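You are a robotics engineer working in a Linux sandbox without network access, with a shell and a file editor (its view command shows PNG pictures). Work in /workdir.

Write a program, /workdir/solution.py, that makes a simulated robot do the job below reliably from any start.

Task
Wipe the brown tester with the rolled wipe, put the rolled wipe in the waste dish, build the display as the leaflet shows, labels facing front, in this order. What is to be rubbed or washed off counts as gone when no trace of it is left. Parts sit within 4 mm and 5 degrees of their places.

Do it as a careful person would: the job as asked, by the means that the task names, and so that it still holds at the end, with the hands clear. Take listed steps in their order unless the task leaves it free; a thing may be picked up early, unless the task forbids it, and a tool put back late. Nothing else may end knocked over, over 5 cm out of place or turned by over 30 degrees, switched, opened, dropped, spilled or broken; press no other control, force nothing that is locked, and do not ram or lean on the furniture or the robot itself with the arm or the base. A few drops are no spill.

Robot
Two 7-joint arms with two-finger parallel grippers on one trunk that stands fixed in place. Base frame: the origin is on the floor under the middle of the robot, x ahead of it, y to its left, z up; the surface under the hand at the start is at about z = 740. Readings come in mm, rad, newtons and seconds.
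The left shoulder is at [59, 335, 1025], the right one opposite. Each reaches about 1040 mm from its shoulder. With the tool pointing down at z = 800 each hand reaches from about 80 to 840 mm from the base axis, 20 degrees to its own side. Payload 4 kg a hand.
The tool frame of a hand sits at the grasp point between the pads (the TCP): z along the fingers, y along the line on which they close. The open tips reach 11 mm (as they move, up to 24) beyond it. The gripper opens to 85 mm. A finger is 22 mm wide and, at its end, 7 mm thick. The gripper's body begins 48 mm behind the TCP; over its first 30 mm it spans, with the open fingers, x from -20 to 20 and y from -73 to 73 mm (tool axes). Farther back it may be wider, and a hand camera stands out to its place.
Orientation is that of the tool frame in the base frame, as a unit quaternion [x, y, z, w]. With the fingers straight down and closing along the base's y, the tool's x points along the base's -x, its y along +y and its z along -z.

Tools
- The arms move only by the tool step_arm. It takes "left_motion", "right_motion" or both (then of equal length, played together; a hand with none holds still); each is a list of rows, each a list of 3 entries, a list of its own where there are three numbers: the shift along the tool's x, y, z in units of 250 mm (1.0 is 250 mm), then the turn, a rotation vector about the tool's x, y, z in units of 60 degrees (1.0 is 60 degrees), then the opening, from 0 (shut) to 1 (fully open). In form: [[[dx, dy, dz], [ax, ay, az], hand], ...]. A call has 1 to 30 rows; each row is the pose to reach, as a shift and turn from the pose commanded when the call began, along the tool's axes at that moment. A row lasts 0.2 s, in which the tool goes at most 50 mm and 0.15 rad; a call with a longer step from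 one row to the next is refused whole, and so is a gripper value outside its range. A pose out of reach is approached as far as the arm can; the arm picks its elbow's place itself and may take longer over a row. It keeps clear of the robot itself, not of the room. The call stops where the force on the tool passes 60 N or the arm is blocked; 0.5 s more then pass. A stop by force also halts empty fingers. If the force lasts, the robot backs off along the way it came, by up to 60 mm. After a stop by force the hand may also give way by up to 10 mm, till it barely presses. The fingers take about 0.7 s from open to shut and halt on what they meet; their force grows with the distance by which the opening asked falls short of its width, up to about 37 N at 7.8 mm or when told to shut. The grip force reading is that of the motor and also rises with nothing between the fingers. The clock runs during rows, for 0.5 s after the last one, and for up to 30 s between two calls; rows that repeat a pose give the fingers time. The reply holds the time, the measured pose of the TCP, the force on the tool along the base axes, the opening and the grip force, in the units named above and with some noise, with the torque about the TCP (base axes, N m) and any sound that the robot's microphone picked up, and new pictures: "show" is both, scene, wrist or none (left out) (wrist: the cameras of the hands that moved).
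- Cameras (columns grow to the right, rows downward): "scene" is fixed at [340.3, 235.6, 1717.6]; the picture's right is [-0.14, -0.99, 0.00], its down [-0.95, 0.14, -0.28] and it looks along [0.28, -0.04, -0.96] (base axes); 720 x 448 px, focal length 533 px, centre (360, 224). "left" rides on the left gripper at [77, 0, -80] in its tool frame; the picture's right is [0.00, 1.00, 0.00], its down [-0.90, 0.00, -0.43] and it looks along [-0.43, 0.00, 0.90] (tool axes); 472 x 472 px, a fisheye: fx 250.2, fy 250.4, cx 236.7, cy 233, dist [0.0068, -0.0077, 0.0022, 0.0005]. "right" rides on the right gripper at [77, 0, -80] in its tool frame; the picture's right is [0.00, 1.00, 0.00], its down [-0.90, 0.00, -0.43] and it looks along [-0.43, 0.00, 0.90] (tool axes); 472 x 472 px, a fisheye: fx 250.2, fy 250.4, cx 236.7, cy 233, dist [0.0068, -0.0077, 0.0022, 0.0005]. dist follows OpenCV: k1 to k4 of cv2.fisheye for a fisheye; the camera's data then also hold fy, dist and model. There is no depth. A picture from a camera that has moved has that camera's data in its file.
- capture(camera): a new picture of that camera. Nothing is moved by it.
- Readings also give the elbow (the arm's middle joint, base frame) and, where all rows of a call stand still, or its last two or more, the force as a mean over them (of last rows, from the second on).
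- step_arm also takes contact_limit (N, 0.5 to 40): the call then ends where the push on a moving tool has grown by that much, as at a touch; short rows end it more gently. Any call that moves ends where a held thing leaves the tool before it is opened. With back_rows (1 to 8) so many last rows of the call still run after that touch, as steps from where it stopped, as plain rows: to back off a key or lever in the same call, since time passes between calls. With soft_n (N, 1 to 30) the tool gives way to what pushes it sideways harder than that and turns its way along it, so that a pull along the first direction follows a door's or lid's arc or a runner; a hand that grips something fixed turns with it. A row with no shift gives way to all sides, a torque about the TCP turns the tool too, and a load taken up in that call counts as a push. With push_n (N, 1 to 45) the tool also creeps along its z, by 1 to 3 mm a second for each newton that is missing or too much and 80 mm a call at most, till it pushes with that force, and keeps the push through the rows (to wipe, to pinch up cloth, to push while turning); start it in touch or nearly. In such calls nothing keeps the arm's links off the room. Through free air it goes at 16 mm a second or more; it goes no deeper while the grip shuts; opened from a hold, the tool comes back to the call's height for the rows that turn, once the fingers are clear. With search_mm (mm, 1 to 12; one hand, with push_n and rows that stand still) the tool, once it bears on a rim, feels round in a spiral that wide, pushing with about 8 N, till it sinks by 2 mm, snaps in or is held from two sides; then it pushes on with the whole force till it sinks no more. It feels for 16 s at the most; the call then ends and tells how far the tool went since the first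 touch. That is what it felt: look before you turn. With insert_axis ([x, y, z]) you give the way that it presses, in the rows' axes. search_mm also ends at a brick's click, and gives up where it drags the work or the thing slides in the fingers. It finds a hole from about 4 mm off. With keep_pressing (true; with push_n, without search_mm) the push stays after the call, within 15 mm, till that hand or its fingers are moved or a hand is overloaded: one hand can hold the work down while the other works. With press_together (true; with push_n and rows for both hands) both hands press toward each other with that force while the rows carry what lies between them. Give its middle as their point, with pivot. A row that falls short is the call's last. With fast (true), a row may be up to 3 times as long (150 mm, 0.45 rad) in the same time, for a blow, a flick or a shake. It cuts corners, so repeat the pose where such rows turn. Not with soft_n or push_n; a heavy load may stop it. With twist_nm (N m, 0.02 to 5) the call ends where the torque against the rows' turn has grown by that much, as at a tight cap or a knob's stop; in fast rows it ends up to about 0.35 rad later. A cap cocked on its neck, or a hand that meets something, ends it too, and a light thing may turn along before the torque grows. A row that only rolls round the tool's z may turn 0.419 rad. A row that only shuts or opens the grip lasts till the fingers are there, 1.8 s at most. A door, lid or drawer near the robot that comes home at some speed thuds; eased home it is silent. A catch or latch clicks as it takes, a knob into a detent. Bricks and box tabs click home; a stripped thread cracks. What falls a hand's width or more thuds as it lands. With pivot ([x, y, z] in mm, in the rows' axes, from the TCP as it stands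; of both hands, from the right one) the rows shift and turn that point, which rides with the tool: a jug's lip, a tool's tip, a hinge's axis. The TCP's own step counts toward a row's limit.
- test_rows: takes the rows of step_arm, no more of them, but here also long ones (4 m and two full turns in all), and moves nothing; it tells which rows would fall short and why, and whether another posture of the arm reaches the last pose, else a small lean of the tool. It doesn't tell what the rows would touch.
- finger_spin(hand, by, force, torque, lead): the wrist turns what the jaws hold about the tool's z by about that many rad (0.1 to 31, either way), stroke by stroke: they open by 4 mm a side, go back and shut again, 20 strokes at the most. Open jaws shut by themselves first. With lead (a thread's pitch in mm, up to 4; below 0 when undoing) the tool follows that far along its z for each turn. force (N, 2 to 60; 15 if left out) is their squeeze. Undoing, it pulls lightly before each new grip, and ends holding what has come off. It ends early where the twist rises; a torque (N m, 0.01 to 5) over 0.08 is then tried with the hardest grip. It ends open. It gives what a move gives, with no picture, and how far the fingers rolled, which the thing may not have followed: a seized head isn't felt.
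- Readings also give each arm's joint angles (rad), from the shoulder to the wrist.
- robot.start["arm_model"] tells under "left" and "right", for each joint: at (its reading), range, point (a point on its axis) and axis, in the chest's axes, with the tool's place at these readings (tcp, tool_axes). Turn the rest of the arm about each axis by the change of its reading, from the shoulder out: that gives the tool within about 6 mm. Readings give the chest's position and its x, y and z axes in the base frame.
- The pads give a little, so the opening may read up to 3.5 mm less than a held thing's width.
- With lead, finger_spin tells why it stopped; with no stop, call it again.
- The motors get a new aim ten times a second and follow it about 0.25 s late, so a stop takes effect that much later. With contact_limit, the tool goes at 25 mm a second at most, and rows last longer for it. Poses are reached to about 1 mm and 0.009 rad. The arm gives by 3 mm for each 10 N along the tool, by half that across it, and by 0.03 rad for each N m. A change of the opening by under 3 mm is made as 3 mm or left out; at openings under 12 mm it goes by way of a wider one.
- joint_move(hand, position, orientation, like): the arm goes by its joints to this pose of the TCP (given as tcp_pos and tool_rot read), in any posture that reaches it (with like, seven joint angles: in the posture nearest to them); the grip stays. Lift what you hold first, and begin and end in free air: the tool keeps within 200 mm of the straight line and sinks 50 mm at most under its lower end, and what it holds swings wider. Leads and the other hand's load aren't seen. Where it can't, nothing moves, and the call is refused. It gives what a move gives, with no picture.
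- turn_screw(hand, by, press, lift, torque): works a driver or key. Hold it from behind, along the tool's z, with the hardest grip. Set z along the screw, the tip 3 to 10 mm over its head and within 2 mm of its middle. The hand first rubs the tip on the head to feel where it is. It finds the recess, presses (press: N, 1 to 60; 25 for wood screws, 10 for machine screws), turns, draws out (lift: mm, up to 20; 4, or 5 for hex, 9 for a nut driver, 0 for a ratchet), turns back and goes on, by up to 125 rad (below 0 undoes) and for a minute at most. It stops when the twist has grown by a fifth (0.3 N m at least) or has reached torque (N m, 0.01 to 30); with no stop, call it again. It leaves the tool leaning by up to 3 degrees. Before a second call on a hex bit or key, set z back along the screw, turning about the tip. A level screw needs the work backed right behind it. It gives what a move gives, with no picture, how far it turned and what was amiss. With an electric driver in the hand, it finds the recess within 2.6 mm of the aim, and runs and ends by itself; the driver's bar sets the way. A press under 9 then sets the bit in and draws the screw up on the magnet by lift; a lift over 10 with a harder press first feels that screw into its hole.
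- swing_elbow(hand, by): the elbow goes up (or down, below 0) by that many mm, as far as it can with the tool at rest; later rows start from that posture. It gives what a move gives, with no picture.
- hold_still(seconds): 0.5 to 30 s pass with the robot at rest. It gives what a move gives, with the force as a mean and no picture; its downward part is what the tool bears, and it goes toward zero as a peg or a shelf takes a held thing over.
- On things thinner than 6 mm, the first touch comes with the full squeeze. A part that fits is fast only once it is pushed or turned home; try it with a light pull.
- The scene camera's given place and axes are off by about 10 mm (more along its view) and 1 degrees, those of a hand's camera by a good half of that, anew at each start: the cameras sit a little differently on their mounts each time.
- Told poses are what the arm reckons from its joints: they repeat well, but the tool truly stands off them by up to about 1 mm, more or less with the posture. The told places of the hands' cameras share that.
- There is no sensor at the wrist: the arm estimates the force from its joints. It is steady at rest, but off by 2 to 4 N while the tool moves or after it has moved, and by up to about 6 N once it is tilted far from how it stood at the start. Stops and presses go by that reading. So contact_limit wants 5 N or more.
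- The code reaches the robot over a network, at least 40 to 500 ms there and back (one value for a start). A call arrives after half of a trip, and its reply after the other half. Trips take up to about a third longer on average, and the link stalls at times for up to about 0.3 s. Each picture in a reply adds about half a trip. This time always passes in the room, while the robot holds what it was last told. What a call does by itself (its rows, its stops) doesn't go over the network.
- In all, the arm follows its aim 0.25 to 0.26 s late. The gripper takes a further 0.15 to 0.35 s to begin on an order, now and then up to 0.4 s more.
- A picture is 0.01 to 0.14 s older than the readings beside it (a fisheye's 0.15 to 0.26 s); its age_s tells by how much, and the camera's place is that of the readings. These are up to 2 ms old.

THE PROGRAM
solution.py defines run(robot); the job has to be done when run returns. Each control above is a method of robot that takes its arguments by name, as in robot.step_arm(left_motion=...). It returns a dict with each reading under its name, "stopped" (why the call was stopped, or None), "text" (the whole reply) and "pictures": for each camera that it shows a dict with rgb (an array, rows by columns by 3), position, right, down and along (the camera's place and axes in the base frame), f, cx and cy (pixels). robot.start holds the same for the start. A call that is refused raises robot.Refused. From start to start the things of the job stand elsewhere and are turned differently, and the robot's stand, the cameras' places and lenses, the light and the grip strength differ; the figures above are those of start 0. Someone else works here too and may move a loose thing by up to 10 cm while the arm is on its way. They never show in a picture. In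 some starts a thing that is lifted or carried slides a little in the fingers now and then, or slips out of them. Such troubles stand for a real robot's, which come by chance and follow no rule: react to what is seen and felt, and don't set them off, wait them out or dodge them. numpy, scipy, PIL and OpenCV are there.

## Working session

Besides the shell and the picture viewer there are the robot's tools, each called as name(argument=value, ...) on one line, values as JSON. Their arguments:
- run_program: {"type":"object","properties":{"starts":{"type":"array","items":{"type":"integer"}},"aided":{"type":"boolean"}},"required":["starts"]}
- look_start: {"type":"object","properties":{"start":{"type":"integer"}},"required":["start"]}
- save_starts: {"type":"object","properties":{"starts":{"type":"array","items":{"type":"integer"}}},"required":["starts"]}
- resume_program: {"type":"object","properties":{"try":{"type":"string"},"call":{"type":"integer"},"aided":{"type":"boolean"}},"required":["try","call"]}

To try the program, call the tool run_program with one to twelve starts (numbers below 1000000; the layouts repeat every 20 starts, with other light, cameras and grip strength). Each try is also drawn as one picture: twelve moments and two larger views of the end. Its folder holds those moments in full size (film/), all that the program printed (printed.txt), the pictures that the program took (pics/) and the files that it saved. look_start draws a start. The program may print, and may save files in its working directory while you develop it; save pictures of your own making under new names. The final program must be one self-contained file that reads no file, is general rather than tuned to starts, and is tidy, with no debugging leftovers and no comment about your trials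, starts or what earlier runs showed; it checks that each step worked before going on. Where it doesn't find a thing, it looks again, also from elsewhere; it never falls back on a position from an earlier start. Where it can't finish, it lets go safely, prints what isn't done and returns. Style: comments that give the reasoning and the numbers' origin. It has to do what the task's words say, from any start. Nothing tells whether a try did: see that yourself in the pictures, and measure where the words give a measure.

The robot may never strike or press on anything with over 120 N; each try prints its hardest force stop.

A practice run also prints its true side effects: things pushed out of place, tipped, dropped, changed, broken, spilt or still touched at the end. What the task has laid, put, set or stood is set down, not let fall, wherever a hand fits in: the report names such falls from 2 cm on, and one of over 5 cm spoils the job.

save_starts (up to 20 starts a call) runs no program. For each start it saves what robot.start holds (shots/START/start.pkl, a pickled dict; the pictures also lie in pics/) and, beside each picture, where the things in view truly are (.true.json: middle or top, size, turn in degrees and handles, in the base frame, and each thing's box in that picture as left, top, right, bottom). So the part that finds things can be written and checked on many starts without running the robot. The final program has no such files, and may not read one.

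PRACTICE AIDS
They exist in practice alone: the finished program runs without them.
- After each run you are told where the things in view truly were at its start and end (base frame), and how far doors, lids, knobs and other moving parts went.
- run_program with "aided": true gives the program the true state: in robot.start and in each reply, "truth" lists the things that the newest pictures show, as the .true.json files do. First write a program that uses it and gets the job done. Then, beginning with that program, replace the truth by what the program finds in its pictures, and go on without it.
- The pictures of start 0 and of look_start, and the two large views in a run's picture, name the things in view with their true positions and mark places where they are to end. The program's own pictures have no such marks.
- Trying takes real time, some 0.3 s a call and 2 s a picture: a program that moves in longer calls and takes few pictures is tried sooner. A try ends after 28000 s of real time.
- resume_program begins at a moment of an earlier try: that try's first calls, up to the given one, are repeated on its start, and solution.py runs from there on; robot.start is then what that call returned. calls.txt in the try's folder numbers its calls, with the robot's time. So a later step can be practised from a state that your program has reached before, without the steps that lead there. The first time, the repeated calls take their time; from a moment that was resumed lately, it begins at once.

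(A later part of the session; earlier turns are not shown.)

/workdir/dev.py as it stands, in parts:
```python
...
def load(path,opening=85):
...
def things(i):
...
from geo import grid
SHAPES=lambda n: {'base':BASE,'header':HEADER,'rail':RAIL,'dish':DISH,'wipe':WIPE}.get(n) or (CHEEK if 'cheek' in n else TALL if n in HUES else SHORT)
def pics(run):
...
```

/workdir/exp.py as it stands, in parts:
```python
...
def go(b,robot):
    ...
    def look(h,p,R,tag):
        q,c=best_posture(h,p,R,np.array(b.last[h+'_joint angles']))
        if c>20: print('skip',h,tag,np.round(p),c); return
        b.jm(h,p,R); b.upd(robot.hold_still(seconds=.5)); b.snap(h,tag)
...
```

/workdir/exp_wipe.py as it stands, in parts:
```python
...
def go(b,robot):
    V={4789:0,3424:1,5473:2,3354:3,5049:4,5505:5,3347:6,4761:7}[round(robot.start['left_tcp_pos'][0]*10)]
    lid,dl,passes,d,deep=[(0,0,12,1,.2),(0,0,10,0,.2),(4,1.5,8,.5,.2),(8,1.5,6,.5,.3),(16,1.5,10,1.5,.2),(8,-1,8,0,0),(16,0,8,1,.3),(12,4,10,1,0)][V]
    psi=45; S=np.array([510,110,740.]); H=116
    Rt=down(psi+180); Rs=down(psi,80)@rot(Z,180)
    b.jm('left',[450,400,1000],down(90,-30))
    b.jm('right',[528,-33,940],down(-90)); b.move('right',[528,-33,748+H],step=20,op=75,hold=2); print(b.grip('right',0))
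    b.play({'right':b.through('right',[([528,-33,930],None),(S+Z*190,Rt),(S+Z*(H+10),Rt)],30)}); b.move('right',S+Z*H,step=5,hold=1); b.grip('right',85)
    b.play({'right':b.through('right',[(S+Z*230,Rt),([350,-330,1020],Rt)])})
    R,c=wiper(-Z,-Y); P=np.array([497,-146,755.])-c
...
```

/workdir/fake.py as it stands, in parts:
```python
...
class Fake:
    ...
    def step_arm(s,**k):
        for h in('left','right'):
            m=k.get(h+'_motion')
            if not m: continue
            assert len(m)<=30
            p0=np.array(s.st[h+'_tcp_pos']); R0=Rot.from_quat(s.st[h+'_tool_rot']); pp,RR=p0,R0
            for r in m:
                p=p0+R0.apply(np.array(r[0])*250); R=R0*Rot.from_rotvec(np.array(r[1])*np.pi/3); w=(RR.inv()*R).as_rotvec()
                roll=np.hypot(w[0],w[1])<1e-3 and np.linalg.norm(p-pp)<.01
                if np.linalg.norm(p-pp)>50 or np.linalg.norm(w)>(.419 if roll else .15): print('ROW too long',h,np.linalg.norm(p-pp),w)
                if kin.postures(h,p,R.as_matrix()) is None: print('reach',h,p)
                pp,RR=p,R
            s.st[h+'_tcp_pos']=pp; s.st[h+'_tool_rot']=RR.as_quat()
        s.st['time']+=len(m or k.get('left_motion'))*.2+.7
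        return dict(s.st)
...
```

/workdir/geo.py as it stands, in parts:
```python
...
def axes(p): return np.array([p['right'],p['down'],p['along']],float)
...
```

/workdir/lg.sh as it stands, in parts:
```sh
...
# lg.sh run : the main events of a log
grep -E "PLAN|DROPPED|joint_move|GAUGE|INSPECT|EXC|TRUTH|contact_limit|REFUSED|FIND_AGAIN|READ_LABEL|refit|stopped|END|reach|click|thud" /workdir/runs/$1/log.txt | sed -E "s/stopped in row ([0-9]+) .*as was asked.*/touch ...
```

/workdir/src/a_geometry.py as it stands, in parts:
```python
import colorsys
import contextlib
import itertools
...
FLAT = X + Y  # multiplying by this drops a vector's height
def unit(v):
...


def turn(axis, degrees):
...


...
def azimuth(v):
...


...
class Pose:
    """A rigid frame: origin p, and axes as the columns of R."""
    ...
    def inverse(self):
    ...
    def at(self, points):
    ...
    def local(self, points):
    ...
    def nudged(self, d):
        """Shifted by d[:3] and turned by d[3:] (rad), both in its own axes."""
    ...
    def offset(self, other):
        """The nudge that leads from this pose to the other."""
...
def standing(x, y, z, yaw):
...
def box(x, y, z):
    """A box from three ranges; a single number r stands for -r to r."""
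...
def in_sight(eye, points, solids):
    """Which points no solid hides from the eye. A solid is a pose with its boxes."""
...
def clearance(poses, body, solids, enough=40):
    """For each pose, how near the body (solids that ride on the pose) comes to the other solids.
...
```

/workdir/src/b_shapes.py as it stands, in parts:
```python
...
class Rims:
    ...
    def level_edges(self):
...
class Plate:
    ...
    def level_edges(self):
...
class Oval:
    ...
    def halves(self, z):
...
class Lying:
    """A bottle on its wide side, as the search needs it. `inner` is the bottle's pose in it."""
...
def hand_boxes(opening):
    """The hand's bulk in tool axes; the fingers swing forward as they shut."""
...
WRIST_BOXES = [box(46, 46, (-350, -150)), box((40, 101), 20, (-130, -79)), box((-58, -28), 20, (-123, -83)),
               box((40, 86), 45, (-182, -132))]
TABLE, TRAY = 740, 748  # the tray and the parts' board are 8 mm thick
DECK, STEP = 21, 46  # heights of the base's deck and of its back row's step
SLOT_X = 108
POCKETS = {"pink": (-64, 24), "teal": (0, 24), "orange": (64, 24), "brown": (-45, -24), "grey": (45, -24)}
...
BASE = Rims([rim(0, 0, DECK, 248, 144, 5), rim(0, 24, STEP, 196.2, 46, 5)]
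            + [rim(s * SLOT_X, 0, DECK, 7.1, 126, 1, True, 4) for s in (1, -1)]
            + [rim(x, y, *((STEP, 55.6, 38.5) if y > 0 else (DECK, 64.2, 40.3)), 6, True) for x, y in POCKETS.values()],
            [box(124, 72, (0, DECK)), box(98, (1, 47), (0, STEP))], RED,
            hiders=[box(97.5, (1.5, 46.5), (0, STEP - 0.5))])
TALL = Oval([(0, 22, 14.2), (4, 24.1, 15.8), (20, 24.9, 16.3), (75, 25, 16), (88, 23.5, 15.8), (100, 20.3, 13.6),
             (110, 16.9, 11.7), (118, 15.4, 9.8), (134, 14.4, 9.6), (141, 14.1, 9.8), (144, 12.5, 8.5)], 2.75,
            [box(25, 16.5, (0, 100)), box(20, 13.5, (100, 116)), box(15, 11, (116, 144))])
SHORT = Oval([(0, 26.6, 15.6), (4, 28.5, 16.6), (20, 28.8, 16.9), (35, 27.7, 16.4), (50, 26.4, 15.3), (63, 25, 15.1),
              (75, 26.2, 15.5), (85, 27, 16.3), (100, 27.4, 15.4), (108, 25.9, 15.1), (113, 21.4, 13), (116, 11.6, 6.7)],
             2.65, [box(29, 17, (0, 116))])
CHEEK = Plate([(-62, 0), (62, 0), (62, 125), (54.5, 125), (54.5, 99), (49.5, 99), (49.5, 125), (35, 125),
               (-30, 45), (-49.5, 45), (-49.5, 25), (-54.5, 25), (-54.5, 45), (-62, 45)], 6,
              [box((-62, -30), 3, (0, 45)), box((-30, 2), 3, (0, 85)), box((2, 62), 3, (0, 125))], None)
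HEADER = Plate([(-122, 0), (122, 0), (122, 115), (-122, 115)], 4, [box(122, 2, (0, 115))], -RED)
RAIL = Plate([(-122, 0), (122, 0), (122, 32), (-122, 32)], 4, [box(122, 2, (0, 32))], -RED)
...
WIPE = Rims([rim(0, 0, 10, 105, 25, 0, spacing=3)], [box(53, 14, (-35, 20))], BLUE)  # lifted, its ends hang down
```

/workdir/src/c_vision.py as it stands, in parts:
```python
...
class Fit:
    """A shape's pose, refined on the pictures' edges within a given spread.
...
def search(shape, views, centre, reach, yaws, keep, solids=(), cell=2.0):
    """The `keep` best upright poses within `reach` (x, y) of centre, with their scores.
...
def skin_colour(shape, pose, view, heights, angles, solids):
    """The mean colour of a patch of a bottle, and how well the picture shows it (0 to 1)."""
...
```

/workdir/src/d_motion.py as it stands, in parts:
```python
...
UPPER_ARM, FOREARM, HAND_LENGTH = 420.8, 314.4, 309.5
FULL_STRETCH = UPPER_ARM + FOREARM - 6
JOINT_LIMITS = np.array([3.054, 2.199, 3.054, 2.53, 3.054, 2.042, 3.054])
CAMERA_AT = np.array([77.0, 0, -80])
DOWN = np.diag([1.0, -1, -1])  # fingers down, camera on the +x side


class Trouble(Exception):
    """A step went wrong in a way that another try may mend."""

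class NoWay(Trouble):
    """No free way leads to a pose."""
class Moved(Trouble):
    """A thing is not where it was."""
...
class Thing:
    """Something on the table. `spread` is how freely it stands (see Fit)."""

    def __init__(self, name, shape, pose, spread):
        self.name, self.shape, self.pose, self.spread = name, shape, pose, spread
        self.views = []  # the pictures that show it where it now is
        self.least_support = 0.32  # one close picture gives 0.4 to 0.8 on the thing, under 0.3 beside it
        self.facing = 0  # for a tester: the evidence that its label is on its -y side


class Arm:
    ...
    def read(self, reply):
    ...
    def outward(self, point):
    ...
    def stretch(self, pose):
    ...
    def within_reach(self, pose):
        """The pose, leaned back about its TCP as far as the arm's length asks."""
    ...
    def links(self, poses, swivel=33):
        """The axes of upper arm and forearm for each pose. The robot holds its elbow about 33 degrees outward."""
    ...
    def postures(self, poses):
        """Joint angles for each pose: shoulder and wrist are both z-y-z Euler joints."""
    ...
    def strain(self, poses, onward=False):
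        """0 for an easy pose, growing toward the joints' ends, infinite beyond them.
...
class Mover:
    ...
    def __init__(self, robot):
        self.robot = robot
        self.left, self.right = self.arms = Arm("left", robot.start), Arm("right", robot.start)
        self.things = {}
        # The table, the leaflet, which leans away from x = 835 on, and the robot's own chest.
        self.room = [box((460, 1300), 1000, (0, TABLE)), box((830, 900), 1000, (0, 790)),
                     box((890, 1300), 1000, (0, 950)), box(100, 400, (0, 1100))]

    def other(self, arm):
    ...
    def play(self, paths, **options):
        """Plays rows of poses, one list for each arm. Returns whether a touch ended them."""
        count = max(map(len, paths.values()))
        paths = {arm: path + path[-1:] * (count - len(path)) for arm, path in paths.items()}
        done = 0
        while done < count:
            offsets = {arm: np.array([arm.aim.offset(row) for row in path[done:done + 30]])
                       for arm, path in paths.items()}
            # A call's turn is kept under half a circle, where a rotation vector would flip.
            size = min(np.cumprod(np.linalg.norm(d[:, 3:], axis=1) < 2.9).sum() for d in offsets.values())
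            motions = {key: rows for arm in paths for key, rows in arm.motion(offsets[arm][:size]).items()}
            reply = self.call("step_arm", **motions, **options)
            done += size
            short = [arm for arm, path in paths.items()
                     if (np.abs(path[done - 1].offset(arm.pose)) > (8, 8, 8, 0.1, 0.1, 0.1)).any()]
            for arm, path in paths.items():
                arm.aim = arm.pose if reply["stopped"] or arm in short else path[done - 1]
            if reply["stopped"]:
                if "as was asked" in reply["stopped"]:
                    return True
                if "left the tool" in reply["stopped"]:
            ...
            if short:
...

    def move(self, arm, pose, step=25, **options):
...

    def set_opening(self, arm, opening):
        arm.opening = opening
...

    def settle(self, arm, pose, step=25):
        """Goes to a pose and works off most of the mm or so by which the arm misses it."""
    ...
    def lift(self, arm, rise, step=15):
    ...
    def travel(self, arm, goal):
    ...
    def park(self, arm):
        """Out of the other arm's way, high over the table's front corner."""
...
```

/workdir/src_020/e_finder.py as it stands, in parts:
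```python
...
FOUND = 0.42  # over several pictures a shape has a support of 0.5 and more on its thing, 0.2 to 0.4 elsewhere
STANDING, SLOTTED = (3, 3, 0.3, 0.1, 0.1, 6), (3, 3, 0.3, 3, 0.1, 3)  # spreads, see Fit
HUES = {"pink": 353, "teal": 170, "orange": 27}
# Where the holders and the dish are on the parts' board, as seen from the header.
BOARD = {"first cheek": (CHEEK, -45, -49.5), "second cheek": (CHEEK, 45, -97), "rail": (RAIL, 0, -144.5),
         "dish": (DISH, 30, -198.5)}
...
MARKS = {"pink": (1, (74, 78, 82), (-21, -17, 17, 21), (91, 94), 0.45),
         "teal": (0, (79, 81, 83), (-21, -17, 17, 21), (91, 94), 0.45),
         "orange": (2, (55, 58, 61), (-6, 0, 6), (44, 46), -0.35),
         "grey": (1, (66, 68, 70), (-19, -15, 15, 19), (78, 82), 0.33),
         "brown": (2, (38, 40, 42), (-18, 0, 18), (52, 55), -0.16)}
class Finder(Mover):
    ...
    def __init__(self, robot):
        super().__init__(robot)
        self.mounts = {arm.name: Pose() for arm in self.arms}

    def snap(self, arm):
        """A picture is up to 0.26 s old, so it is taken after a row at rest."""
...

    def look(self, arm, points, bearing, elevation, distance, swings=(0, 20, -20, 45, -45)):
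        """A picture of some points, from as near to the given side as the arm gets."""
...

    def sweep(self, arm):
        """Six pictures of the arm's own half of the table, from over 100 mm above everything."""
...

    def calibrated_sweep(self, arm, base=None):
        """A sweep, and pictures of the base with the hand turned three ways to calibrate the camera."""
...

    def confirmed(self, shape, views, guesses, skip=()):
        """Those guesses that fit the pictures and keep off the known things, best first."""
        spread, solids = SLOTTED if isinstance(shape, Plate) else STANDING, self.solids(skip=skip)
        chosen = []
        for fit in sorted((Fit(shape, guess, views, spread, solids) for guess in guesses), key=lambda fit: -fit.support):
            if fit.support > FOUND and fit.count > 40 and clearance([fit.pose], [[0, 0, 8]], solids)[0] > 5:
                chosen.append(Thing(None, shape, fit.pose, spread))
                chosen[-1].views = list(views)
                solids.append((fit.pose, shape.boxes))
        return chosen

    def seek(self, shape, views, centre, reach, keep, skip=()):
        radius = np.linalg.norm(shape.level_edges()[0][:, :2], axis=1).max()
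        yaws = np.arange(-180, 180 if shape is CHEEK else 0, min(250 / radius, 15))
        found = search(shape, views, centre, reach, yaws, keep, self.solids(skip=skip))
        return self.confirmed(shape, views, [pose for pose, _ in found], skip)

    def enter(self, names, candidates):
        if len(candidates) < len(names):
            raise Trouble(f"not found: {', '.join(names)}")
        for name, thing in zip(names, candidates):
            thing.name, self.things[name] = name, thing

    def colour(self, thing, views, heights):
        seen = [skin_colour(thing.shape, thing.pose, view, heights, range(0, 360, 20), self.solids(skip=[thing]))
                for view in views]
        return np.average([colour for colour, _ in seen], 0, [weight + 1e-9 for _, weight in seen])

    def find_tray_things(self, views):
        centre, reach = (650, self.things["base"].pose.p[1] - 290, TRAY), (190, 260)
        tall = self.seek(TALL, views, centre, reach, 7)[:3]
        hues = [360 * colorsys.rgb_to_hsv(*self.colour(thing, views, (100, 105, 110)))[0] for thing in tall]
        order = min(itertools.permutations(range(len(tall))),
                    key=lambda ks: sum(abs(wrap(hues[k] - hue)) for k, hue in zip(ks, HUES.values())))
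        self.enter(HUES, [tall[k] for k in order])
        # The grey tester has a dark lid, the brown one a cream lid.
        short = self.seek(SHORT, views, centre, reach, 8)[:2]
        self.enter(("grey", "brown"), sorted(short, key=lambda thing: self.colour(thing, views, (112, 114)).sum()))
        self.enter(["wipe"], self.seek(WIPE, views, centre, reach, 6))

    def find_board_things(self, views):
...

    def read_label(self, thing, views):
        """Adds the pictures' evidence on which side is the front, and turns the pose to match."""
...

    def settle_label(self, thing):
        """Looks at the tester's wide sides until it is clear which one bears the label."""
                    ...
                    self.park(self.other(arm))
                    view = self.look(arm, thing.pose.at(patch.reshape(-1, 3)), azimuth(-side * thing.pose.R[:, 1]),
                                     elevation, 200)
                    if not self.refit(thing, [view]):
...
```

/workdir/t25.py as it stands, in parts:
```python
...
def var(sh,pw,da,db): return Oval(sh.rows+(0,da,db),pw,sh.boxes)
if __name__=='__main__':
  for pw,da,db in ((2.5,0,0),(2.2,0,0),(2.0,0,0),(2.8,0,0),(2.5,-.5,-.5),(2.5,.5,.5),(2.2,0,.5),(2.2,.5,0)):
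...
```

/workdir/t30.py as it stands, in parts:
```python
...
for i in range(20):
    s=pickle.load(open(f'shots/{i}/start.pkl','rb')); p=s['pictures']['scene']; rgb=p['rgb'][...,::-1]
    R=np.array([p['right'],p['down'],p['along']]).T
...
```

```bash
cd /workdir; python3 - <<'E'
p='src/e_finder.py'; s=open(p).read()
s=s.replace('''STANDING, SLOTTED = (3, 3, 0.3, 0.1, 0.1, 6), (3, 3, 0.3, 3, 0.1, 3)  # spreads, see Fit
HUES = {"pink": 353, "teal": 170, "orange": 27}
''','''STANDING, SLOTTED, LYING = (3, 3, 0.3, 0.1, 0.1, 6), (3, 3, 0.3, 3, 0.1, 3), (4, 5, 4, 4, 5, 6)  # spreads, see Fit
# A tester's colour as the log ratio of body to cap, which no light or camera changes by more than 0.15.
TINTS = {TALL: {"pink": (-0.28, -0.95, -0.76), "teal": (-1.21, -0.53, -0.54), "orange": (-0.07, -0.5, -1.07)},
         SHORT: {"brown": (-0.75, -0.9, -1.05), "grey": (0.27, 0.22, 0.11)}}
''')
a=s.index('    def look(self'); b=s.index('    def sweep(self')
s=s[:a]+'''    def look(self, arm, thing, points, bearing, elevation, distance):
        """A picture of some points of a thing, from as near to the given side as the arm gets."""
        middle, solids = points.mean(0), self.solids(arm, [thing, arm.load])
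        # The picture is free from 30 degrees before the tool's z (10 with a load) to 25 behind it.
        centre, width = ((8, 0), (8, 25)) if arm.load else ((-8, 0), (18, 25))
        poses, costs = [], []
        for swing, rise in itertools.product((0, 20, -20, 45, -45), (0, 12, 25)):
            back = turn(Z, bearing + swing) @ turn(Y, -elevation - rise) @ X
            eye = middle + distance * back
            loss = (swing / 40) ** 2 + (rise / 20) ** 2 + 4 * (1 - in_sight(eye, points, solids).mean())
            for share, yaw in itertools.product((0, 0.4, 0.7, 1), range(0, 360, 30)):
                R = turn(unit(np.cross(Z, back)), (90 - elevation - rise) * share) @ turn(Z, yaw) @ DOWN
                pose = arm.within_reach(Pose(eye - R @ CAMERA_AT, R))
                ray = pose.local(middle) - CAMERA_AT
                off = (np.degrees(np.arctan2(ray[:2], ray[2])) - centre) / width
                poses.append(pose)
                costs.append(loss + off @ off + np.linalg.norm(arm.aim.offset(pose)[3:]) / 4)
        costs = np.array(costs) + 5 * arm.strain(poses)
        free = (k for k in np.argsort(costs) if costs[k] < 9 and self.gaps(arm, [poses[k]])[0] > 25)
        for k in itertools.islice(free, 8):
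            with contextlib.suppress(NoWay):
                self.travel(arm, poses[k])
                return self.snap(arm)
        raise NoWay(f"the {arm.name} camera can't be brought to see {middle.round()}")

    def look_around(self, arm, thing, point):
        """Up to three pictures of the surroundings of a point."""
        views = []
        for swing, elevation in ((-65, 55), (0, 65), (65, 55)):
            with contextlib.suppress(NoWay):
                views.append(self.look(arm, thing, point[None], azimuth(-arm.outward(point)) + swing, elevation, 290))
        return views or self.sweep(arm)

'''+s[b:]
a=s.index('    def confirmed(self')
s=s[:a]+'''    def confirmed(self, shape, views, guesses, skip=()):
        """Those guesses that fit the pictures and are not inside a known thing, best first."""
        solids, (low, high) = self.solids(skip=skip), shape.boxes[0]
        core = [(Pose((low + high) / 2 * FLAT + (high[2] - 10) * Z), [box(1, 1, 1)])]
        fits = []
        for guess in guesses:
            spread = SLOTTED if isinstance(shape, Plate) else LYING if guess.tilt > 45 else STANDING
            fits.append((Fit(shape, guess, views, spread, solids), spread))
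        chosen = []
        for fit, spread in sorted(fits, key=lambda entry: -entry[0].support):
            if fit.support > FOUND and fit.count > 40 and clearance([fit.pose], core, solids)[0] > 4:
                chosen.append(Thing(None, shape, fit.pose, spread, views))
                solids.append((fit.pose, shape.boxes))
        return chosen

    def guesses(self, shape, views, centre, reach, keep, skip=()):
        radius = np.linalg.norm(shape.level_edges()[0][:, :2], axis=1).max()
        yaws = np.arange(-180, 180 if shape is CHEEK else 0, np.clip(250 / radius, 2, 15))
        return [pose for pose, _ in search(shape, views, centre, reach, yaws, keep, self.solids(skip=skip))]

    def seek(self, shape, views, centre, reach, keep):
        return self.confirmed(shape, views, self.guesses(shape, views, centre, reach, keep))

    def is_called(self, candidate, name, skip=()):
        """Testers of one shape are told apart by their colour."""
        shape, solids = candidate.shape, self.solids(skip=skip)
        if shape not in TINTS:
            return True
        colours = []
        for depths in ((40, 34), (4, 2)):
            seen = [skin_colour(shape, candidate.pose, view, shape.height - np.array(depths), range(0, 360, 20), solids)
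                    for view in candidate.views]
            colours.append(np.average([colour for colour, _ in seen], 0, [weight + 1e-9 for _, weight in seen]) + 1)
        misses = {key: np.linalg.norm(np.log(colours[0] / colours[1]) - tint) for key, tint in TINTS[shape].items()}
        return misses[name] == min(misses.values()) < 0.9

    def enter(self, name, candidates):
        thing = next((candidate for candidate in candidates if self.is_called(candidate, name)), None)
        if not thing:
            raise Trouble(f"the {name} was not found")
        thing.name, self.things[name] = name, thing

    def find_tray_things(self, views):
        centre, reach = (650, self.things["base"].pose.p[1] - 290, TRAY), (190, 260)
        for shape, names in TINTS.items():
            candidates = self.seek(shape, views, centre, reach, 8)
            for name in names:
                self.enter(name, candidates)
        self.enter("wipe", self.seek(WIPE, views, centre, reach, 6))

    def find_board_things(self, views):
        """The parts are packed with their print toward the robot."""
        self.enter("header", self.seek(HEADER, views, (650, self.things["base"].pose.p[1] + 310, TRAY), (190, 260), 3))
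        header = self.things["header"].pose
        for name, (shape, x, y) in BOARD.items():
            place = standing(*header.p, header.yaw) * standing(x, y, 0, 0)
            guesses = [place * standing(0, dy, 0, yaw) for dy in (0, 3, -3) for yaw in (0, 180)[:1 + (shape is CHEEK)]]
            self.enter(name, self.confirmed(shape, views, guesses) or self.seek(shape, views, place.p, (110, 110), 25))

    def survey(self):
        """Calibrates both cameras and finds everything."""
        self.things = {}
        self.room[UNSEEN] = box((460, 900), 1000, (0, 900))  # nothing on the table is taller than 160 mm
        for arm in self.arms:
            with contextlib.suppress(NoWay):
                self.park(arm)
        right_views, right_base = self.calibrated_sweep(self.right)
        left_views, base = self.calibrated_sweep(self.left, right_base)
        # The arms reckon up to 3 mm apart; the left one's frame is made the common one.
        shift = base.p - right_base.p
        self.right.bias += shift
        self.right.aim += shift
        self.right.pose += shift
        for view in right_views:
            view.told += shift
        self.things["base"] = Thing("base", BASE, base, STANDING)
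        for arm, views, find in ((self.left, left_views, self.find_board_things),
                                 (self.right, right_views, self.find_tray_things)):
            known = dict(self.things)
            try:
                find(views)
            except Trouble:
                self.things = known
                find(self.sweep(arm) + self.look_around(arm, None, np.array([650, base.p[1] + 300 * arm.side, 800])))
        self.room[UNSEEN] = self.room[0]
        self.homes = [self.things[name].pose.p for name in POCKETS]

    def refit(self, thing, views, spread=None):
        """Whether new pictures show the thing about where it is thought to be; its pose is refined."""
        spread, solids = spread or thing.spread, self.solids(skip=[thing])
        fit = Fit(thing.shape, thing.pose, views, spread, solids)
        if fit.support < thing.least_support or fit.count < 20:
            return False
        if thing.views and np.linalg.norm(fit.pose.p - thing.pose.p) < 4:
            views = thing.views[-9:] + views
            fit = Fit(thing.shape, thing.pose, views, spread, solids, (2, 1.5, 1, 1))
        thing.pose, thing.views = fit.pose, views
        return True

    def nearest_arm(self, thing):
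        return self.left if thing.pose.p[1] > 60 else self.right

    def relocate(self, thing, views, reach, skip):
        """Searches the pictures for a thing near its last place: upright or, for a tester, lying."""
        (x, y, _), shape = thing.pose.p, thing.shape
        guesses = []
        for level in (TRAY, TABLE):
            guesses += self.guesses(shape, views, (x, y, level), (reach, reach), 8, skip)
        if isinstance(shape, Oval):
            lying = Lying(shape)
            for level in (TABLE + 4, TABLE + DECK):
                guesses += [pose * standing(0, 0, 0, yaw) * lying.inner for yaw in (0, 180)
                            for pose in self.guesses(lying, views, (x, y, level), (reach, reach), 5, skip)]
            base = self.things["base"].pose
            guesses += [base * seat.pose for name, seat in SEATS.items() if name in POCKETS]
        for found in self.confirmed(shape, views, guesses, skip):
            if self.is_called(found, thing.name, skip):
                thing.pose, thing.spread, thing.views, thing.facing = found.pose, found.spread, views, 0
                return True
        return False

    def find_again(self, thing):
        """Looks for a thing that is not where it was, first nearby, then farther out.

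        In falling it may have upset testers near it, so those are looked at too.
        """
        arm = self.nearest_arm(thing)
        self.park(self.other(arm))
        arm.opening = arm.opening if arm.load else 85
        views = self.look_around(arm, thing, thing.pose.p * FLAT + (TRAY + 50) * Z)
        near = [each for each in map(self.things.get, POCKETS) if each not in (thing, self.left.load, self.right.load)
                and np.linalg.norm(each.pose.p - thing.pose.p) < 200]
        missing = []
        for each in [thing, *near]:
            fit = Fit(each.shape, each.pose, views, each.spread, self.solids(skip=[thing, each]))
            if fit.support < FOUND and (each is thing or fit.count > 60):
                missing.append(each)
            elif each is thing:
                thing.pose, thing.views = fit.pose, views
                thing.least_support *= 0.8  # a false alarm: in this light its edges are faint
        for reach in (115, 200, 330):
            for each in list(missing):
                if self.relocate(each, views, reach, missing):
                    missing.remove(each)
            if thing not in missing:
                return
            views = views + self.sweep(arm if reach < 200 else self.other(arm))
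        raise Trouble(f"the {thing.name} can't be found")

'''+s[s.index('    def read_label(self'):]
s=s.replace('''view = self.look(arm, thing.pose.at(patch.reshape(-1, 3)), azimuth(-side * thing.pose.R[:, 1]),
                                     elevation, 200)''','''view = self.look(arm, thing, thing.pose.at(patch.reshape(-1, 3)),
                                     azimuth(-side * thing.pose.R[:, 1]), elevation, 200)''')
s=s.replace('''        self.mounts = {arm.name: Pose() for arm in self.arms}
''','''        self.mounts = {arm.name: Pose() for arm in self.arms}
        self.homes = []  # where the testers stood at first
''')
s=s.replace('''        self.room[UNSEEN] = box((460, 900), 1000, (0, 900))  # nothing on the table is taller than 160 mm
''','''        self.room = [*ROOM, box((460, 900), 1000, (0, 900))]  # nothing on the table is taller than 160 mm
''').replace("        self.room[UNSEEN] = self.room[0]\n","        self.room = ROOM\n")
open(p,'w').write(s)
p='src/d_motion.py'; s=open(p).read()
s=s.replace('''        self.things = {}
        # The table, the leaflet, which leans away from x = 835 on, and the robot's own chest.
        self.room = [box((460, 1300), 1000, (0, TABLE)), box((830, 900), 1000, (0, 790)),
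                     box((890, 1300), 1000, (0, 950)), box(100, 400, (0, 1100))]
''','''        self.things, self.room = {}, ROOM
''')
s=s.replace('''DOWN = np.diag([1.0, -1, -1])  # fingers down, camera on the +x side
''','''DOWN = np.diag([1.0, -1, -1])  # fingers down, camera on the +x side
# The table, the leaflet, which leans away from x = 835 on, and the robot's own chest.
ROOM = [box((460, 1300), 1000, (0, TABLE)), box((830, 900), 1000, (0, 790)), box((890, 1300), 1000, (0, 950)),
        box(100, 400, (0, 1100))]
''')
s=s.replace('''    def __init__(self, name, shape, pose, spread):
        self.name, self.shape, self.pose, self.spread = name, shape, pose, spread
        self.views = []  # the pictures that show it where it now is
''','''    def __init__(self, name, shape, pose, spread, views=()):
        self.name, self.shape, self.pose, self.spread = name, shape, pose, spread
        self.views = list(views)  # the pictures that show it where it now is
''')
open(p,'w').write(s)
p='src/a_geometry.py'; s=open(p).read()
s=s.replace("import colorsys\n","")
open(p,'w').write(s)
p='src/b_shapes.py'; s=open(p).read()
s+='''

class Seat:
    """Where a thing is to stand, how deep the way in is, and where it hovers while its hold is measured."""

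    def __init__(self, pose, entry=0, hover=(0, 0, 18)):
        self.pose, self.entry, self.hover = pose, entry, hover

    def on(self, frame):
        return Seat(frame * self.pose, self.entry, self.hover)


# The leaflet's steps, in the base's axes. Parts hover clear of what is built before them:
# the cheeks over the step, the back row off the header, the front row over the rail.
SEATS = {"first cheek": Seat(standing(SLOT_X, 0, 9.3, 90), 12, (0, 0, 40)),
         "second cheek": Seat(standing(-SLOT_X, 0, 9.3, 90), 12, (0, 0, 40)),
         "header": Seat(standing(0, 52, 98.5, 0), 36, (0, 0, 46)),
         "rail": Seat(standing(0, -52, 26, 0), 28, (0, 0, 40)),
         **{name: Seat(standing(x, y, STEP - 7, 0), 7, (0, -12, 20)) for name, (x, y) in POCKETS.items() if y > 0},
         **{name: Seat(standing(x, y, DECK - 7, 0), 7, (0, 0, 48)) for name, (x, y) in POCKETS.items() if y < 0}}
'''
open(p,'w').write(s)
p='src/e_finder.py'; s=open(p).read()
s=s.replace("guesses += [base * seat.pose for name, seat in SEATS.items() if name in POCKETS]","guesses += [base * SEATS[name].pose for name in TINTS[shape]]")
open(p,'w').write(s)
E
cat > src/f_job.py <<'E'


# ---------------------------------------------------------------------------
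# Picking and placing.
# ---------------------------------------------------------------------------

PINCH = np.array([0, 0, 12.0])  # the middle of the pads, in tool axes
FINGERTIP = np.array([-11, 0, 24.0])  # the corner of the shut fingers that faces away from the camera
EDGE_ON = (0.3, 2, 0.3, 2, 0.1, 2)  # seen from the hand above it, a plate shows only how it stands sideways
STRIP_X = 510  # between the table's edge and the base


class Grip:
    """The tool's pose in a thing's axes, the width gripped and the opening to come in with."""

    def __init__(self, point, yaw, tilt, width, play, cost=0, on_tool=PINCH):
        R = turn(Z, yaw) @ DOWN @ turn(Y, tilt)
        self.pose, self.width, self.opening = Pose(point - R @ on_tool, R), width, width + play
        self.cost = cost + (tilt / 35) ** 2


def side_grip(shape, yaw, tilt):
    """Across a tester's middle. It leaves the lid free, and can stand a lying tester up."""
    return Grip(66 * Z, yaw, tilt, 2 * shape.halves(70)[0], 20)


def grips_for(shape):
    """Plates are taken by their faces, testers from above, and the wipe by a pinch of its top."""
    tilts = (0, 12, -12, 24, -24, 36, -36)
    if shape is WIPE:
        return [Grip(np.array([x, 0, 7]), yaw, tilt, 3, 35, on_tool=FINGERTIP)
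                for x, yaw in ((-10, 0), (10, 180)) for tilt in (30, 42, 54)]
    if isinstance(shape, Plate):
        spots = {CHEEK: [(28, 99)], HEADER: [(x, 97) for x in (0, 25, -25, 50, -50)],
                 RAIL: [(x, 31) for x in (0, 25, -25)]}[shape]
        return [Grip(np.array([x, 0, z]), yaw, tilt, shape.thickness, 9.5, (x / 60) ** 2)
                for x, z in spots for yaw in (0, 180) for tilt in tilts]
    z = {TALL: 131, SHORT: 95}[shape]  # where the sides are parallel
    width, depth = 2 * np.array(shape.halves(z))
    return ([Grip(z * Z, yaw, tilt, *((width, 16, 0) if yaw % 180 else (depth, 18, 0.3)))
             for yaw in (0, 90, 180, 270) for tilt in tilts]
            + [side_grip(shape, yaw, tilt) for yaw in (90, 270) for tilt in (45, -45, 58, -58)])


class Builder(Finder):
    """Carries things from where they are to where they belong."""

    def __init__(self, robot):
        super().__init__(robot)
        self.doubts = []  # what was done but didn't pass its check

    def insist(self, step, *arguments):
        """Runs a step, and again after whatever went wrong in it has been looked into."""
        trouble = None
        for _ in range(8):
            try:
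                if trouble:
                    self.recover(trouble)
                return step(*arguments)
            except (Trouble, self.robot.Refused) as new_trouble:
                trouble = new_trouble
        raise Trouble(str(trouble))

    def recover(self, trouble):
        """Gets the hands out of contact, and finds what has gone missing."""
        if isinstance(trouble, Dropped):
            thing = trouble.thing
            thing.pose, thing.views = standing(*thing.pose.p[:2], TRAY, thing.pose.yaw), []
        for arm in self.arms:
            if not arm.load and arm.gap < 5:
                self.set_opening(arm, 30)
            gaps = self.gaps(arm, [arm.aim, arm.aim + 40 * Z])
            if gaps[0] < min(gaps[1], 12):
                self.lift(arm, 40)
        if isinstance(trouble, Moved):
            self.find_again(trouble.thing)

    def grip_costs(self, arm, thing, seat, grips):
        """How awkward each grip is with the thing at that seat; infinite where it won't do."""
        tools = [seat.pose * grip.pose for grip in grips]
        hovering = [seat.pose * Pose(seat.hover) * grip.pose for grip in grips]
        costs = np.maximum(arm.strain(tools), arm.strain(hovering)) + [grip.cost / 2 for grip in grips]
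        solids = [(Pose(), self.room), *self.solids(skip=[thing, arm.load, self.other(arm).load])]
        for k in np.isfinite(costs).nonzero()[0]:
            hand = [(Pose(), hand_boxes(grips[k].opening) + WRIST_BOXES)]
            gap = clearance([tools[k], tools[k] + 25 * Z], hand, solids, 14).min()
            costs[k] += 3 * (1 - gap / 14) ** 2 if gap > 1.5 else np.inf
        return costs

    def stops(self, thing):
        """Free places to stand a tester: the strip of table before the base, and the testers' first places."""
        middle = self.things["base"].pose.p[1]
        points = [(STRIP_X, middle + shift, TABLE) for shift in (0, 70, -70)] + self.homes
        poses = [standing(*point, yaw) for point in points for yaw in range(0, 360, 30)]
        gaps = clearance(poses, [(Pose(), thing.shape.boxes)], self.solids(skip=[thing]))
        return [Seat(pose) for pose, gap in zip(poses, gaps) if gap > 10]

    def plan(self, thing, seats):
        """The arm, the grip and the seat for the next carry of a thing toward one of some seats.

        Where no grip serves at both ends, a tester is first stood elsewhere to be gripped anew.
        """
        grips = grips_for(thing.shape)
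        arms = [arm for arm in self.arms if not arm.load]

        def costs_at(seat):
            return np.array([self.grip_costs(arm, thing, seat, grips) for arm in arms])

        here, there = costs_at(Seat(thing.pose)), [costs_at(seat) for seat in seats]
        options = [((here + costs).min() + np.linalg.norm(seat.pose.p - thing.pose.p) / 500, here + costs, seat)
                   for costs, seat in zip(there, seats)]
        if isinstance(thing.shape, Oval) and min(option[0] for option in options) > 4:
            for stop in self.stops(thing):
                between = costs_at(stop)
                options.append(((here + between).min() + (between + np.min(there, 0)).min() + 3, here + between, stop))
        cost, costs, seat = min(options, key=lambda option: option[0])
        if np.isinf(cost):
            raise Trouble(f"no grip takes the {thing.name} to its place")
        arm, grip = np.unravel_index(costs.argmin(), costs.shape)
        return arms[arm], grips[grip], seat

    def grasp(self, arm, thing, grip):
        """Looks from above and again before the fingers shut, in case the thing was moved."""
        arm.opening = grip.opening
        self.travel(arm, arm.within_reach(thing.pose * grip.pose + 60 * Z))
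        for lowered in (False, True):
            if lowered and self.move(arm, thing.pose * grip.pose, 20, contact_limit=12):
                raise Moved(thing)
            if isinstance(thing.shape, Plate):
                thing.views = []
            if not self.refit(thing, [self.snap(arm)], EDGE_ON if isinstance(thing.shape, Plate) else None):
                raise Moved(thing)
        self.settle(arm, thing.pose * grip.pose)
        self.set_opening(arm, 0)
        if not max(grip.width - 4.5, grip.width / 2) < arm.gap < grip.width + 3:  # the pads give by up to 3.5 mm
            self.set_opening(arm, grip.opening)
            raise Moved(thing)
        arm.load, arm.hold, arm.grip = thing, grip.pose.inverse(), grip

    def pick(self, arm, thing, grip):
        self.park(self.other(arm))
        self.grasp(arm, thing, grip)
        way = thing.pose.R[:, 2] if isinstance(thing.shape, Plate) else Z  # a plate leans in its holder
        self.move(arm, arm.within_reach(arm.aim + 22 * way), 10)

    def release(self, arm):
        arm.load = None
        self.set_opening(arm, arm.grip.opening)
        self.lift(arm, 60)

    def anchored(self, view):
        """The view, shifted by the mm or so that it takes to agree with the base's known place."""
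        base = self.things["base"]
        fit = Fit(BASE, base.pose, [view], (2, 2, 1, 0.2, 0.2, 0.2), self.solids(skip=[base]))
        if fit.count > 80 and fit.support > 0.32:
            view.told = base.pose * fit.pose.inverse() * view.told
        elif fit.count > 200 and fit.support < base.least_support:
            raise Moved(base)
        return view

    def side_view(self, arm, thing):
        """A plate is seen by its face, a tester from the front; both from a little to the arm's own side."""
        if isinstance(thing.shape, Oval):
            return self.look(arm, thing, thing.pose.at(thing.shape.skin[::6, ::12].reshape(-1, 3)),
                             180 - 45 * arm.side, 30, 270)
        normal = thing.pose.R[:, 1] * -np.sign(thing.pose.R[:, 1] @ (1, -arm.side, 0))
        swing, elevation = (20, 35) if thing.shape is CHEEK else (-20, 22)
        return self.look(arm, thing, thing.pose.at(thing.shape.edges[0]), azimuth(normal) + swing * arm.side, elevation, 260)

    def refit_from_two_sides(self, arm, thing, spread):
        """Refits a thing that is in or under a hand on a picture of each hand, if the other one gets there."""
        views = []
        with contextlib.suppress(NoWay):
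            views.append(self.side_view(self.other(arm), thing))
        thing.views = []
        return self.refit(thing, [self.anchored(view) for view in [*views, self.snap(arm)]], spread)

    def slack(self, arm):
        """The spread of a load's pose: it can slide and turn between the pads."""
        closing = np.abs(arm.hold.R[1])  # in the load's axes
        return (*(4 - 3.3 * closing), *(0.3 + 4 * closing + 2.2 * Z * isinstance(arm.load.shape, Oval)))

    def place(self, arm, seat):
        """Measures how the load sits in the fingers and lowers it into its seat by touch."""
        thing = arm.load

        def tool(shift):
            return seat.pose * Pose(shift) * arm.hold.inverse()

        for x, y in ((0, 0), (0, 0), (0, 1), (0, -1), (1.5, 0), (-1.5, 0), (0, 2), (0, -2)):
            self.travel(arm, arm.within_reach(tool(seat.hover)))
            if not self.refit_from_two_sides(arm, thing, self.slack(arm)):
                thing.least_support *= 0.8
                raise Trouble(f"the {thing.name} is not seen well in the fingers")
            arm.hold = arm.pose.inverse() * thing.pose
            self.settle(arm, tool((x, y, seat.entry + 4)), 10)
            self.move(arm, tool((x, y, -8)), 8, contact_limit=8)
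            if thing.pose.p[2] < seat.pose.p[2] + 3.5:
                thing.spread = SLOTTED if isinstance(thing.shape, Plate) else STANDING
                return self.release(arm)
            self.move(arm, tool((x, y, seat.entry + 4)), 10)
        raise Trouble(f"the {thing.name} won't go in")

    def carry(self, thing, seats):
        """Brings a thing to one of some seats and returns that seat. It is looked at once it stands."""
        for _ in range(3):
            arm = next((arm for arm in self.arms if arm.load is thing), None)
            if not arm:
                arm, grip, seat = self.plan(thing, seats)
                self.pick(arm, thing, grip)
            else:
                choices = seats + (self.stops(thing) if isinstance(thing.shape, Oval) else [])
                seat = min(choices, key=lambda seat: 20 * (seat not in seats)
                           + self.grip_costs(arm, thing, seat, [arm.grip])[0])
            self.place(arm, seat)
            if not self.refit_from_two_sides(arm, thing, (3, 3, 3, 3, 3, 3) if seat.entry else STANDING):
                raise Moved(thing)
            if seat in seats:
                return seat
        raise Trouble(f"the {thing.name} doesn't get to its place")

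    def is_seated(self, thing, share=1):
        """Whether a part is within that share of the task's 4 mm and 5 degrees of its place."""
        goal, middle = self.things["base"].pose * SEATS[thing.name].pose, np.mean(thing.shape.boxes, (0, 1))
        return (np.linalg.norm(thing.pose.at(middle) - goal.at(middle)) < 4 * share
                and np.degrees(np.linalg.norm(goal.offset(thing.pose)[3:])) < 5 * share)

    def install(self, name):
        """Brings a part to its place in the display, and sets it again if it doesn't sit well."""
        thing, base = self.things[name], self.things["base"]
        for share in (0.85, 1, 1):
            if name in MARKS and thing not in (self.left.load, self.right.load):
                if thing.pose.tilt > 45:
                    self.carry(thing, self.stops(thing))
                self.settle_label(thing)
            self.carry(thing, [SEATS[name].on(base.pose)])
            base.least_support = 0  # the parts hide and shade the base, and nobody moves it now
            if self.is_seated(thing, share):
                return
        self.doubts.append(f"the {name} may not sit in its place")
E
cat > src/h_run.py <<'E'


def run(robot):
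    job = Builder(robot)
    job.insist(job.survey)
    for name in SEATS:
        job.insist(job.install, name)
    print(job.doubts)
E
cat > dry.py <<'E'
# dry run of the planning on true layouts: no pictures, ideal arms
import sys
from dev import *
BYS={0:170,1:170,2:20,3:20,4:20,5:220,6:20,7:20,8:20,9:120,10:120,11:70,12:70,13:170,14:20,15:170,16:120,17:20,18:20,19:20}
class Fake:
    class Refused(Exception): pass
    def __init__(s,i):
        s.start=pickle.load(open(f'shots/{i}/start.pkl','rb')); s.st=dict(s.start); s.st['text']=''; s.width={'left':0,'right':0}; s.calls=0; s.caps=0; s.high=0; s.back=0; s.cloth=0; s.touch=None
    def put(s,h,p):
        s.st[h+'_tcp_pos']=p.p; s.st[h+'_tool_rot']=Rotation.from_matrix(p.R).as_quat()
        a=getattr(s.job,h); q=a.postures([p])[0]
        if abs(q[6]-s.st[h+'_joint angles'][6])>2.5 and s.st['time']>12 and not s.jump: print('  !! q7 wrap',h,p.p)
        if (np.abs(q)>JOINT_LIMITS).any() and s.st['time']>12: print('  !! limit',h,p.p,q)
        if a.stretch(p)>FULL_STRETCH+4: print('  !! reach',h,p.p,a.stretch(p))
        s.st[h+'_joint angles']=q; s.st[h+'_elbow']=a.shoulder+UPPER_ARM*a.links([p])[0][0][:,2]
        if a.load and isinstance(a.load.shape,Oval): f=(p*a.hold).p; s.high=max(s.high,f[2]-TABLE); s.back=max(s.back,560-f[0])
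    def step_arm(s,**k):
        s.calls+=1; s.caps+='show' in k; s.st['stopped']=None; s.jump=False
        for h in('left','right'):
            m=k.get(h+'_motion')
            if not m: continue
            assert len(m)<=30
            p0=Pose(s.st[h+'_tcp_pos'],Rotation.from_quat(s.st[h+'_tool_rot']).as_matrix()); pp=p0
            for r in m:
                p=p0.nudged(np.r_[np.array(r[0])*250,np.array(r[1])*np.pi/3]); d=pp.offset(p); roll=np.abs(d[:5]).max()<1e-4
                if np.linalg.norm(d[:3])>50 or np.linalg.norm(d[3:])>(.419 if roll else .15): print('  !! ROW too long',h,d)
                pp=p; s.put(h,p)
            if 0<k.get('contact_limit',0)<10: s.put(h,pp+8*unit(p0.p-pp.p)); s.st['stopped']='as was asked'
            s.st[h+'_opening']=max(m[-1][2]*85,s.width[h]); n=len(m)
        dt=n*.2+.7+2*('contact_limit' in k); s.st['time']+=dt; s.cloth+=dt*(getattr(s.job.left.load,'name','')=='wipe')
        return dict(s.st)
    def joint_move(s,hand,position,orientation,like):
        s.jump=True; s.st['stopped']=None
        s.put(hand,Pose(position,Rotation.from_quat(orientation).as_matrix())); s.st['time']+=5; return dict(s.st)
    def hold_still(s,seconds): s.st['time']+=seconds; s.st['stopped']=None; return dict(s.st)
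def setup(i,cls,verbose=True):
    class Dry(cls):
        def refit(s,thing,views,spread=None): return True
        def anchored(s,v): return v
        def read_label(s,thing,views): thing.facing+=1
        def grasp(s,arm,thing,grip):
            s.robot.width[arm.name]=grip.width-.5; super().grasp(arm,thing,grip)
        def release(s,arm): s.robot.width[arm.name]=0; super().release(arm)
        def recover(s,t): print('  RECOVER',t); super().recover(t)
        def side_view(s,a,t):
            try: return super().side_view(a,t)
            except NoWay: s.log.append('(noview)'); raise
        def plan(s,thing,seats):
            a,g,d=super().plan(thing,seats); t=np.degrees(np.arccos(-g.pose.R[2,2]))
            s.log.append('%s:%s%d%s%s'%(thing.name[:3],a.name[0].upper(),round(t),'' if d in seats else '>stop','/%.1f'%(s.grip_costs(a,thing,Seat(thing.pose),[g])+s.grip_costs(a,thing,d,[g]))[0])); return a,g,d
        def place(s,a,seat):
            super().place(a,seat)
            if s.robot.high: s.log[-1]+='h%d'%s.robot.high; s.robot.high=0
    r=Fake(i); j=Dry(r); r.job=j; j.log=[]; T=things(i)
    H=T['header']; H=standing(*H.p,H.yaw)
    j.things['base']=Thing('base',BASE,standing(625,BYS[i],740,-90),STANDING)
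    j.things['header']=Thing('header',HEADER,H*Pose((0,4.2,0),turn(X,3.4)),SLOTTED)
    for n,(sh,x,y) in BOARD.items(): j.things[n]=Thing(n,sh,H*Pose((x,y+3.5,0),turn(Z,CHEEK_YAW if sh is CHEEK else 0)),SLOTTED)
    for n in POCKETS: j.things[n]=Thing(n,SHAPES(n),T[n],STANDING)
    j.things['wipe']=Thing('wipe',WIPE,T['wipe'],STANDING); j.homes=[T[n].p for n in POCKETS]
    j.room=[*ROOM, box((460, 900), 1000, (0, 900))]
    for a in j.arms:
        try: j.park(a)
        except NoWay as e: print('  start',e)
    j.sweep(j.right); j.sweep(j.left); j.room=ROOM
    return r,j
CHEEK_YAW=0
if __name__=='__main__':
  for i in map(int,sys.argv[1:]):
    t=time.time(); r,j=setup(i,Builder)
    try:
        for n in SEATS: j.install(n)
    except Trouble as e: print('  TROUBLE',e)
    print(i,' '.join(j.log),'| t %d calls %d pics %d cpu %d'%(r.st['time'],r.calls,r.caps,time.time()-t),j.doubts or '')
E
sed -i 's/TALL if n in HUES else SHORT/TALL if n in TINTS[TALL] else SHORT/' dev.py
python3 dry.py 0 5 2>&1 | tail -20
```

```text
0 fir:L0/0.2 sec:L0/0.2 hea:L12/0.7 rai:L0/1.8 pin:R0>stop/0.0h145 pin:L12/0.1h85 tea:L24/1.7h108 ora:R12/0.7h108 bro:L12/0.3h117 gre:R12/0.7h87 | t 633 calls 256 pics 77 cpu 9 
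5 fir:L0/0.2 sec:L0/0.2 hea:L0/0.0 rai:L0/1.8 pin:L36/2.3h174 tea:L24/0.9h138 ora:L24/1.4h139 bro:L12/0.2h86 gre:L24/1.1h86 | t 593 calls 239 pics 71 cpu 8 
```

```bash
cd /workdir; (python3 dry.py 1 3 4 6 7 8 9 10 11 > v/d1.txt 2>&1 &  python3 dry.py 12 13 14 15 16 17 18 19 > v/d2.txt 2>&1; wait); cat v/d1.txt v/d2.txt | cut -c1-230
```

```text
1 fir:L0/0.2 sec:L0/0.2 hea:L0/0.0 rai:L0/1.8 pin:R36/1.6h174 tea:R12>stop/0.1h144 tea:L12/0.6h85 ora:R12/0.7h139 bro:L12/0.1h86 gre:R12/0.9h86 | t 620 calls 256 pics 77 cpu 9 
3 fir:L12/0.6 sec:L0/0.2 hea:L12/0.4 rai:L0/1.8 pin:R12/0.1h174 tea:R12/1.4h138 ora:R12/0.6h138 bro:R12/0.1h86 gre:R24/1.1h86 | t 584 calls 239 pics 71 cpu 7 
4 fir:L12/0.6 sec:L0/0.2 hea:L12/0.4 rai:L0/1.8 pin:R12/0.1h174 tea:R12/0.6h138 ora:R12/0.6h138 bro:R24/0.6h86 gre:R24/1.1h86 | t 592 calls 241 pics 71 cpu 7 
6 fir:L12/0.6 sec:L0/0.2 hea:L12/0.5 rai:L0/1.8 pin:R12/0.1h174 tea:R12/0.6h138 ora:R12/0.6h139 bro:R12/0.1h114 gre:R24/1.2h86 | t 580 calls 237 pics 71 cpu 8 
7 fir:L12/0.6 sec:L0/0.2 hea:L12/0.4 rai:L0/1.8 pin:R12/0.1h174 tea:R0/1.5h109 ora:R12/0.6h139 bro:L12/0.1h86 gre:R24/1.2h86 | t 619 calls 245 pics 71 cpu 7 
  TROUBLE the right arm has no free way to [637.  20. 942.]
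8 fir:L12/0.6 sec:L0/0.2 hea:L12/0.4 rai:L0/1.8 pin:R12/0.8h175 tea:R0/1.5 | t 349 calls 148 pics 46 cpu 4 
  TROUBLE the right arm has no free way to [635. 120. 942.]
9 fir:L0/0.2 sec:L0/0.2 hea:L0/0.1 rai:L0/1.8 pin:R24/0.9h139 tea:R12/1.1 | t 346 calls 144 pics 46 cpu 5 
10 fir:L0/0.2 sec:L0/0.2 hea:L0/0.3 rai:L0/1.8 pin:R24/0.9h139 tea:R12>stop/0.4h185 tea:L12/0.6h85 ora:R12/0.6h138 bro:L12/0.1h86 gre:R0/0.6h87 | t 621 calls 255 pics 77 cpu 9 
11 fir:L12/0.6 sec:L0/0.2 hea:L12/0.2 rai:L0/1.8 pin:R24/0.6h138 tea:R12/0.6h138 ora:R12/0.6h138 bro:R24/0.5h86 gre:R24/1.1h86 | t 601 calls 240 pics 71 cpu 7 
12 fir:L12/0.6 sec:L0/0.2 hea:L12/0.1 rai:L0/1.8 pin:R12>stop/0.1h185 pin:L12/0.1h85 tea:R12/0.6h138 ora:R12/0.6h138 bro:R12/0.1h86 gre:R24/1.1h86 | t 651 calls 260 pics 77 cpu 11 
13 fir:L0/0.2 sec:L0/0.2 hea:L0/0.0 rai:L0/1.8 pin:R0>stop/0.3h145 pin:L12/0.1h85 tea:R24/1.3h174 ora:R12/0.7h139 bro:L12/0.2h86 gre:R12/0.7h86 | t 630 calls 255 pics 77 cpu 9 
14 fir:L12/0.6 sec:L0/0.2 hea:L12/0.4 rai:L0/1.8 pin:R0>stop/0.0h185 pin:R12/0.1h84 tea:R12/0.6h138 ora:R12/0.6h83 bro:R12/0.1h86 gre:R12/1.0h86 | t 612 calls 254 pics 77 cpu 8 
15 fir:L0/0.2 sec:L0/0.2 hea:L0/0.0 rai:L0/1.8 pin:L36/1.4h174 tea:R12>stop/0.2h186 tea:L12/0.6h85 ora:R12/0.7h139 bro:L12/0.1h86 gre:R12/0.7h86 | t 625 calls 257 pics 77 cpu 9 
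  TROUBLE the right arm has no free way to [635. 120. 942.]
16 fir:L0/0.2 sec:L0/0.2 hea:L12/0.1 rai:L0/1.8 pin:R24/0.8h139 tea:R12/1.1 | t 347 calls 145 pics 46 cpu 4 
17 fir:L12/0.6 sec:L0/0.2 hea:L12/0.5 rai:L0/1.8 pin:R12/0.1h174 tea:R12/0.6h138 ora:R12/0.6h83 bro:R12/0.1h86 gre:R24/1.1h86 | t 575 calls 236 pics 71 cpu 7 
18 fir:L12/0.6 sec:L0/0.2 hea:L12/0.4 rai:L0/1.8 pin:R12/0.1h174 tea:R12/0.6h138 ora:R12/0.6h138 bro:R12/0.1h86 gre:R12/1.0h86 | t 573 calls 236 pics 71 cpu 7 
  TROUBLE the right arm has no free way to [637.  20. 942.]
19 fir:L12/0.6 sec:L0/0.2 hea:L12/0.4 rai:L0/1.8 pin:R12/0.1h174 tea:R0/2.3 | t 354 calls 149 pics 46 cpu 4 
```

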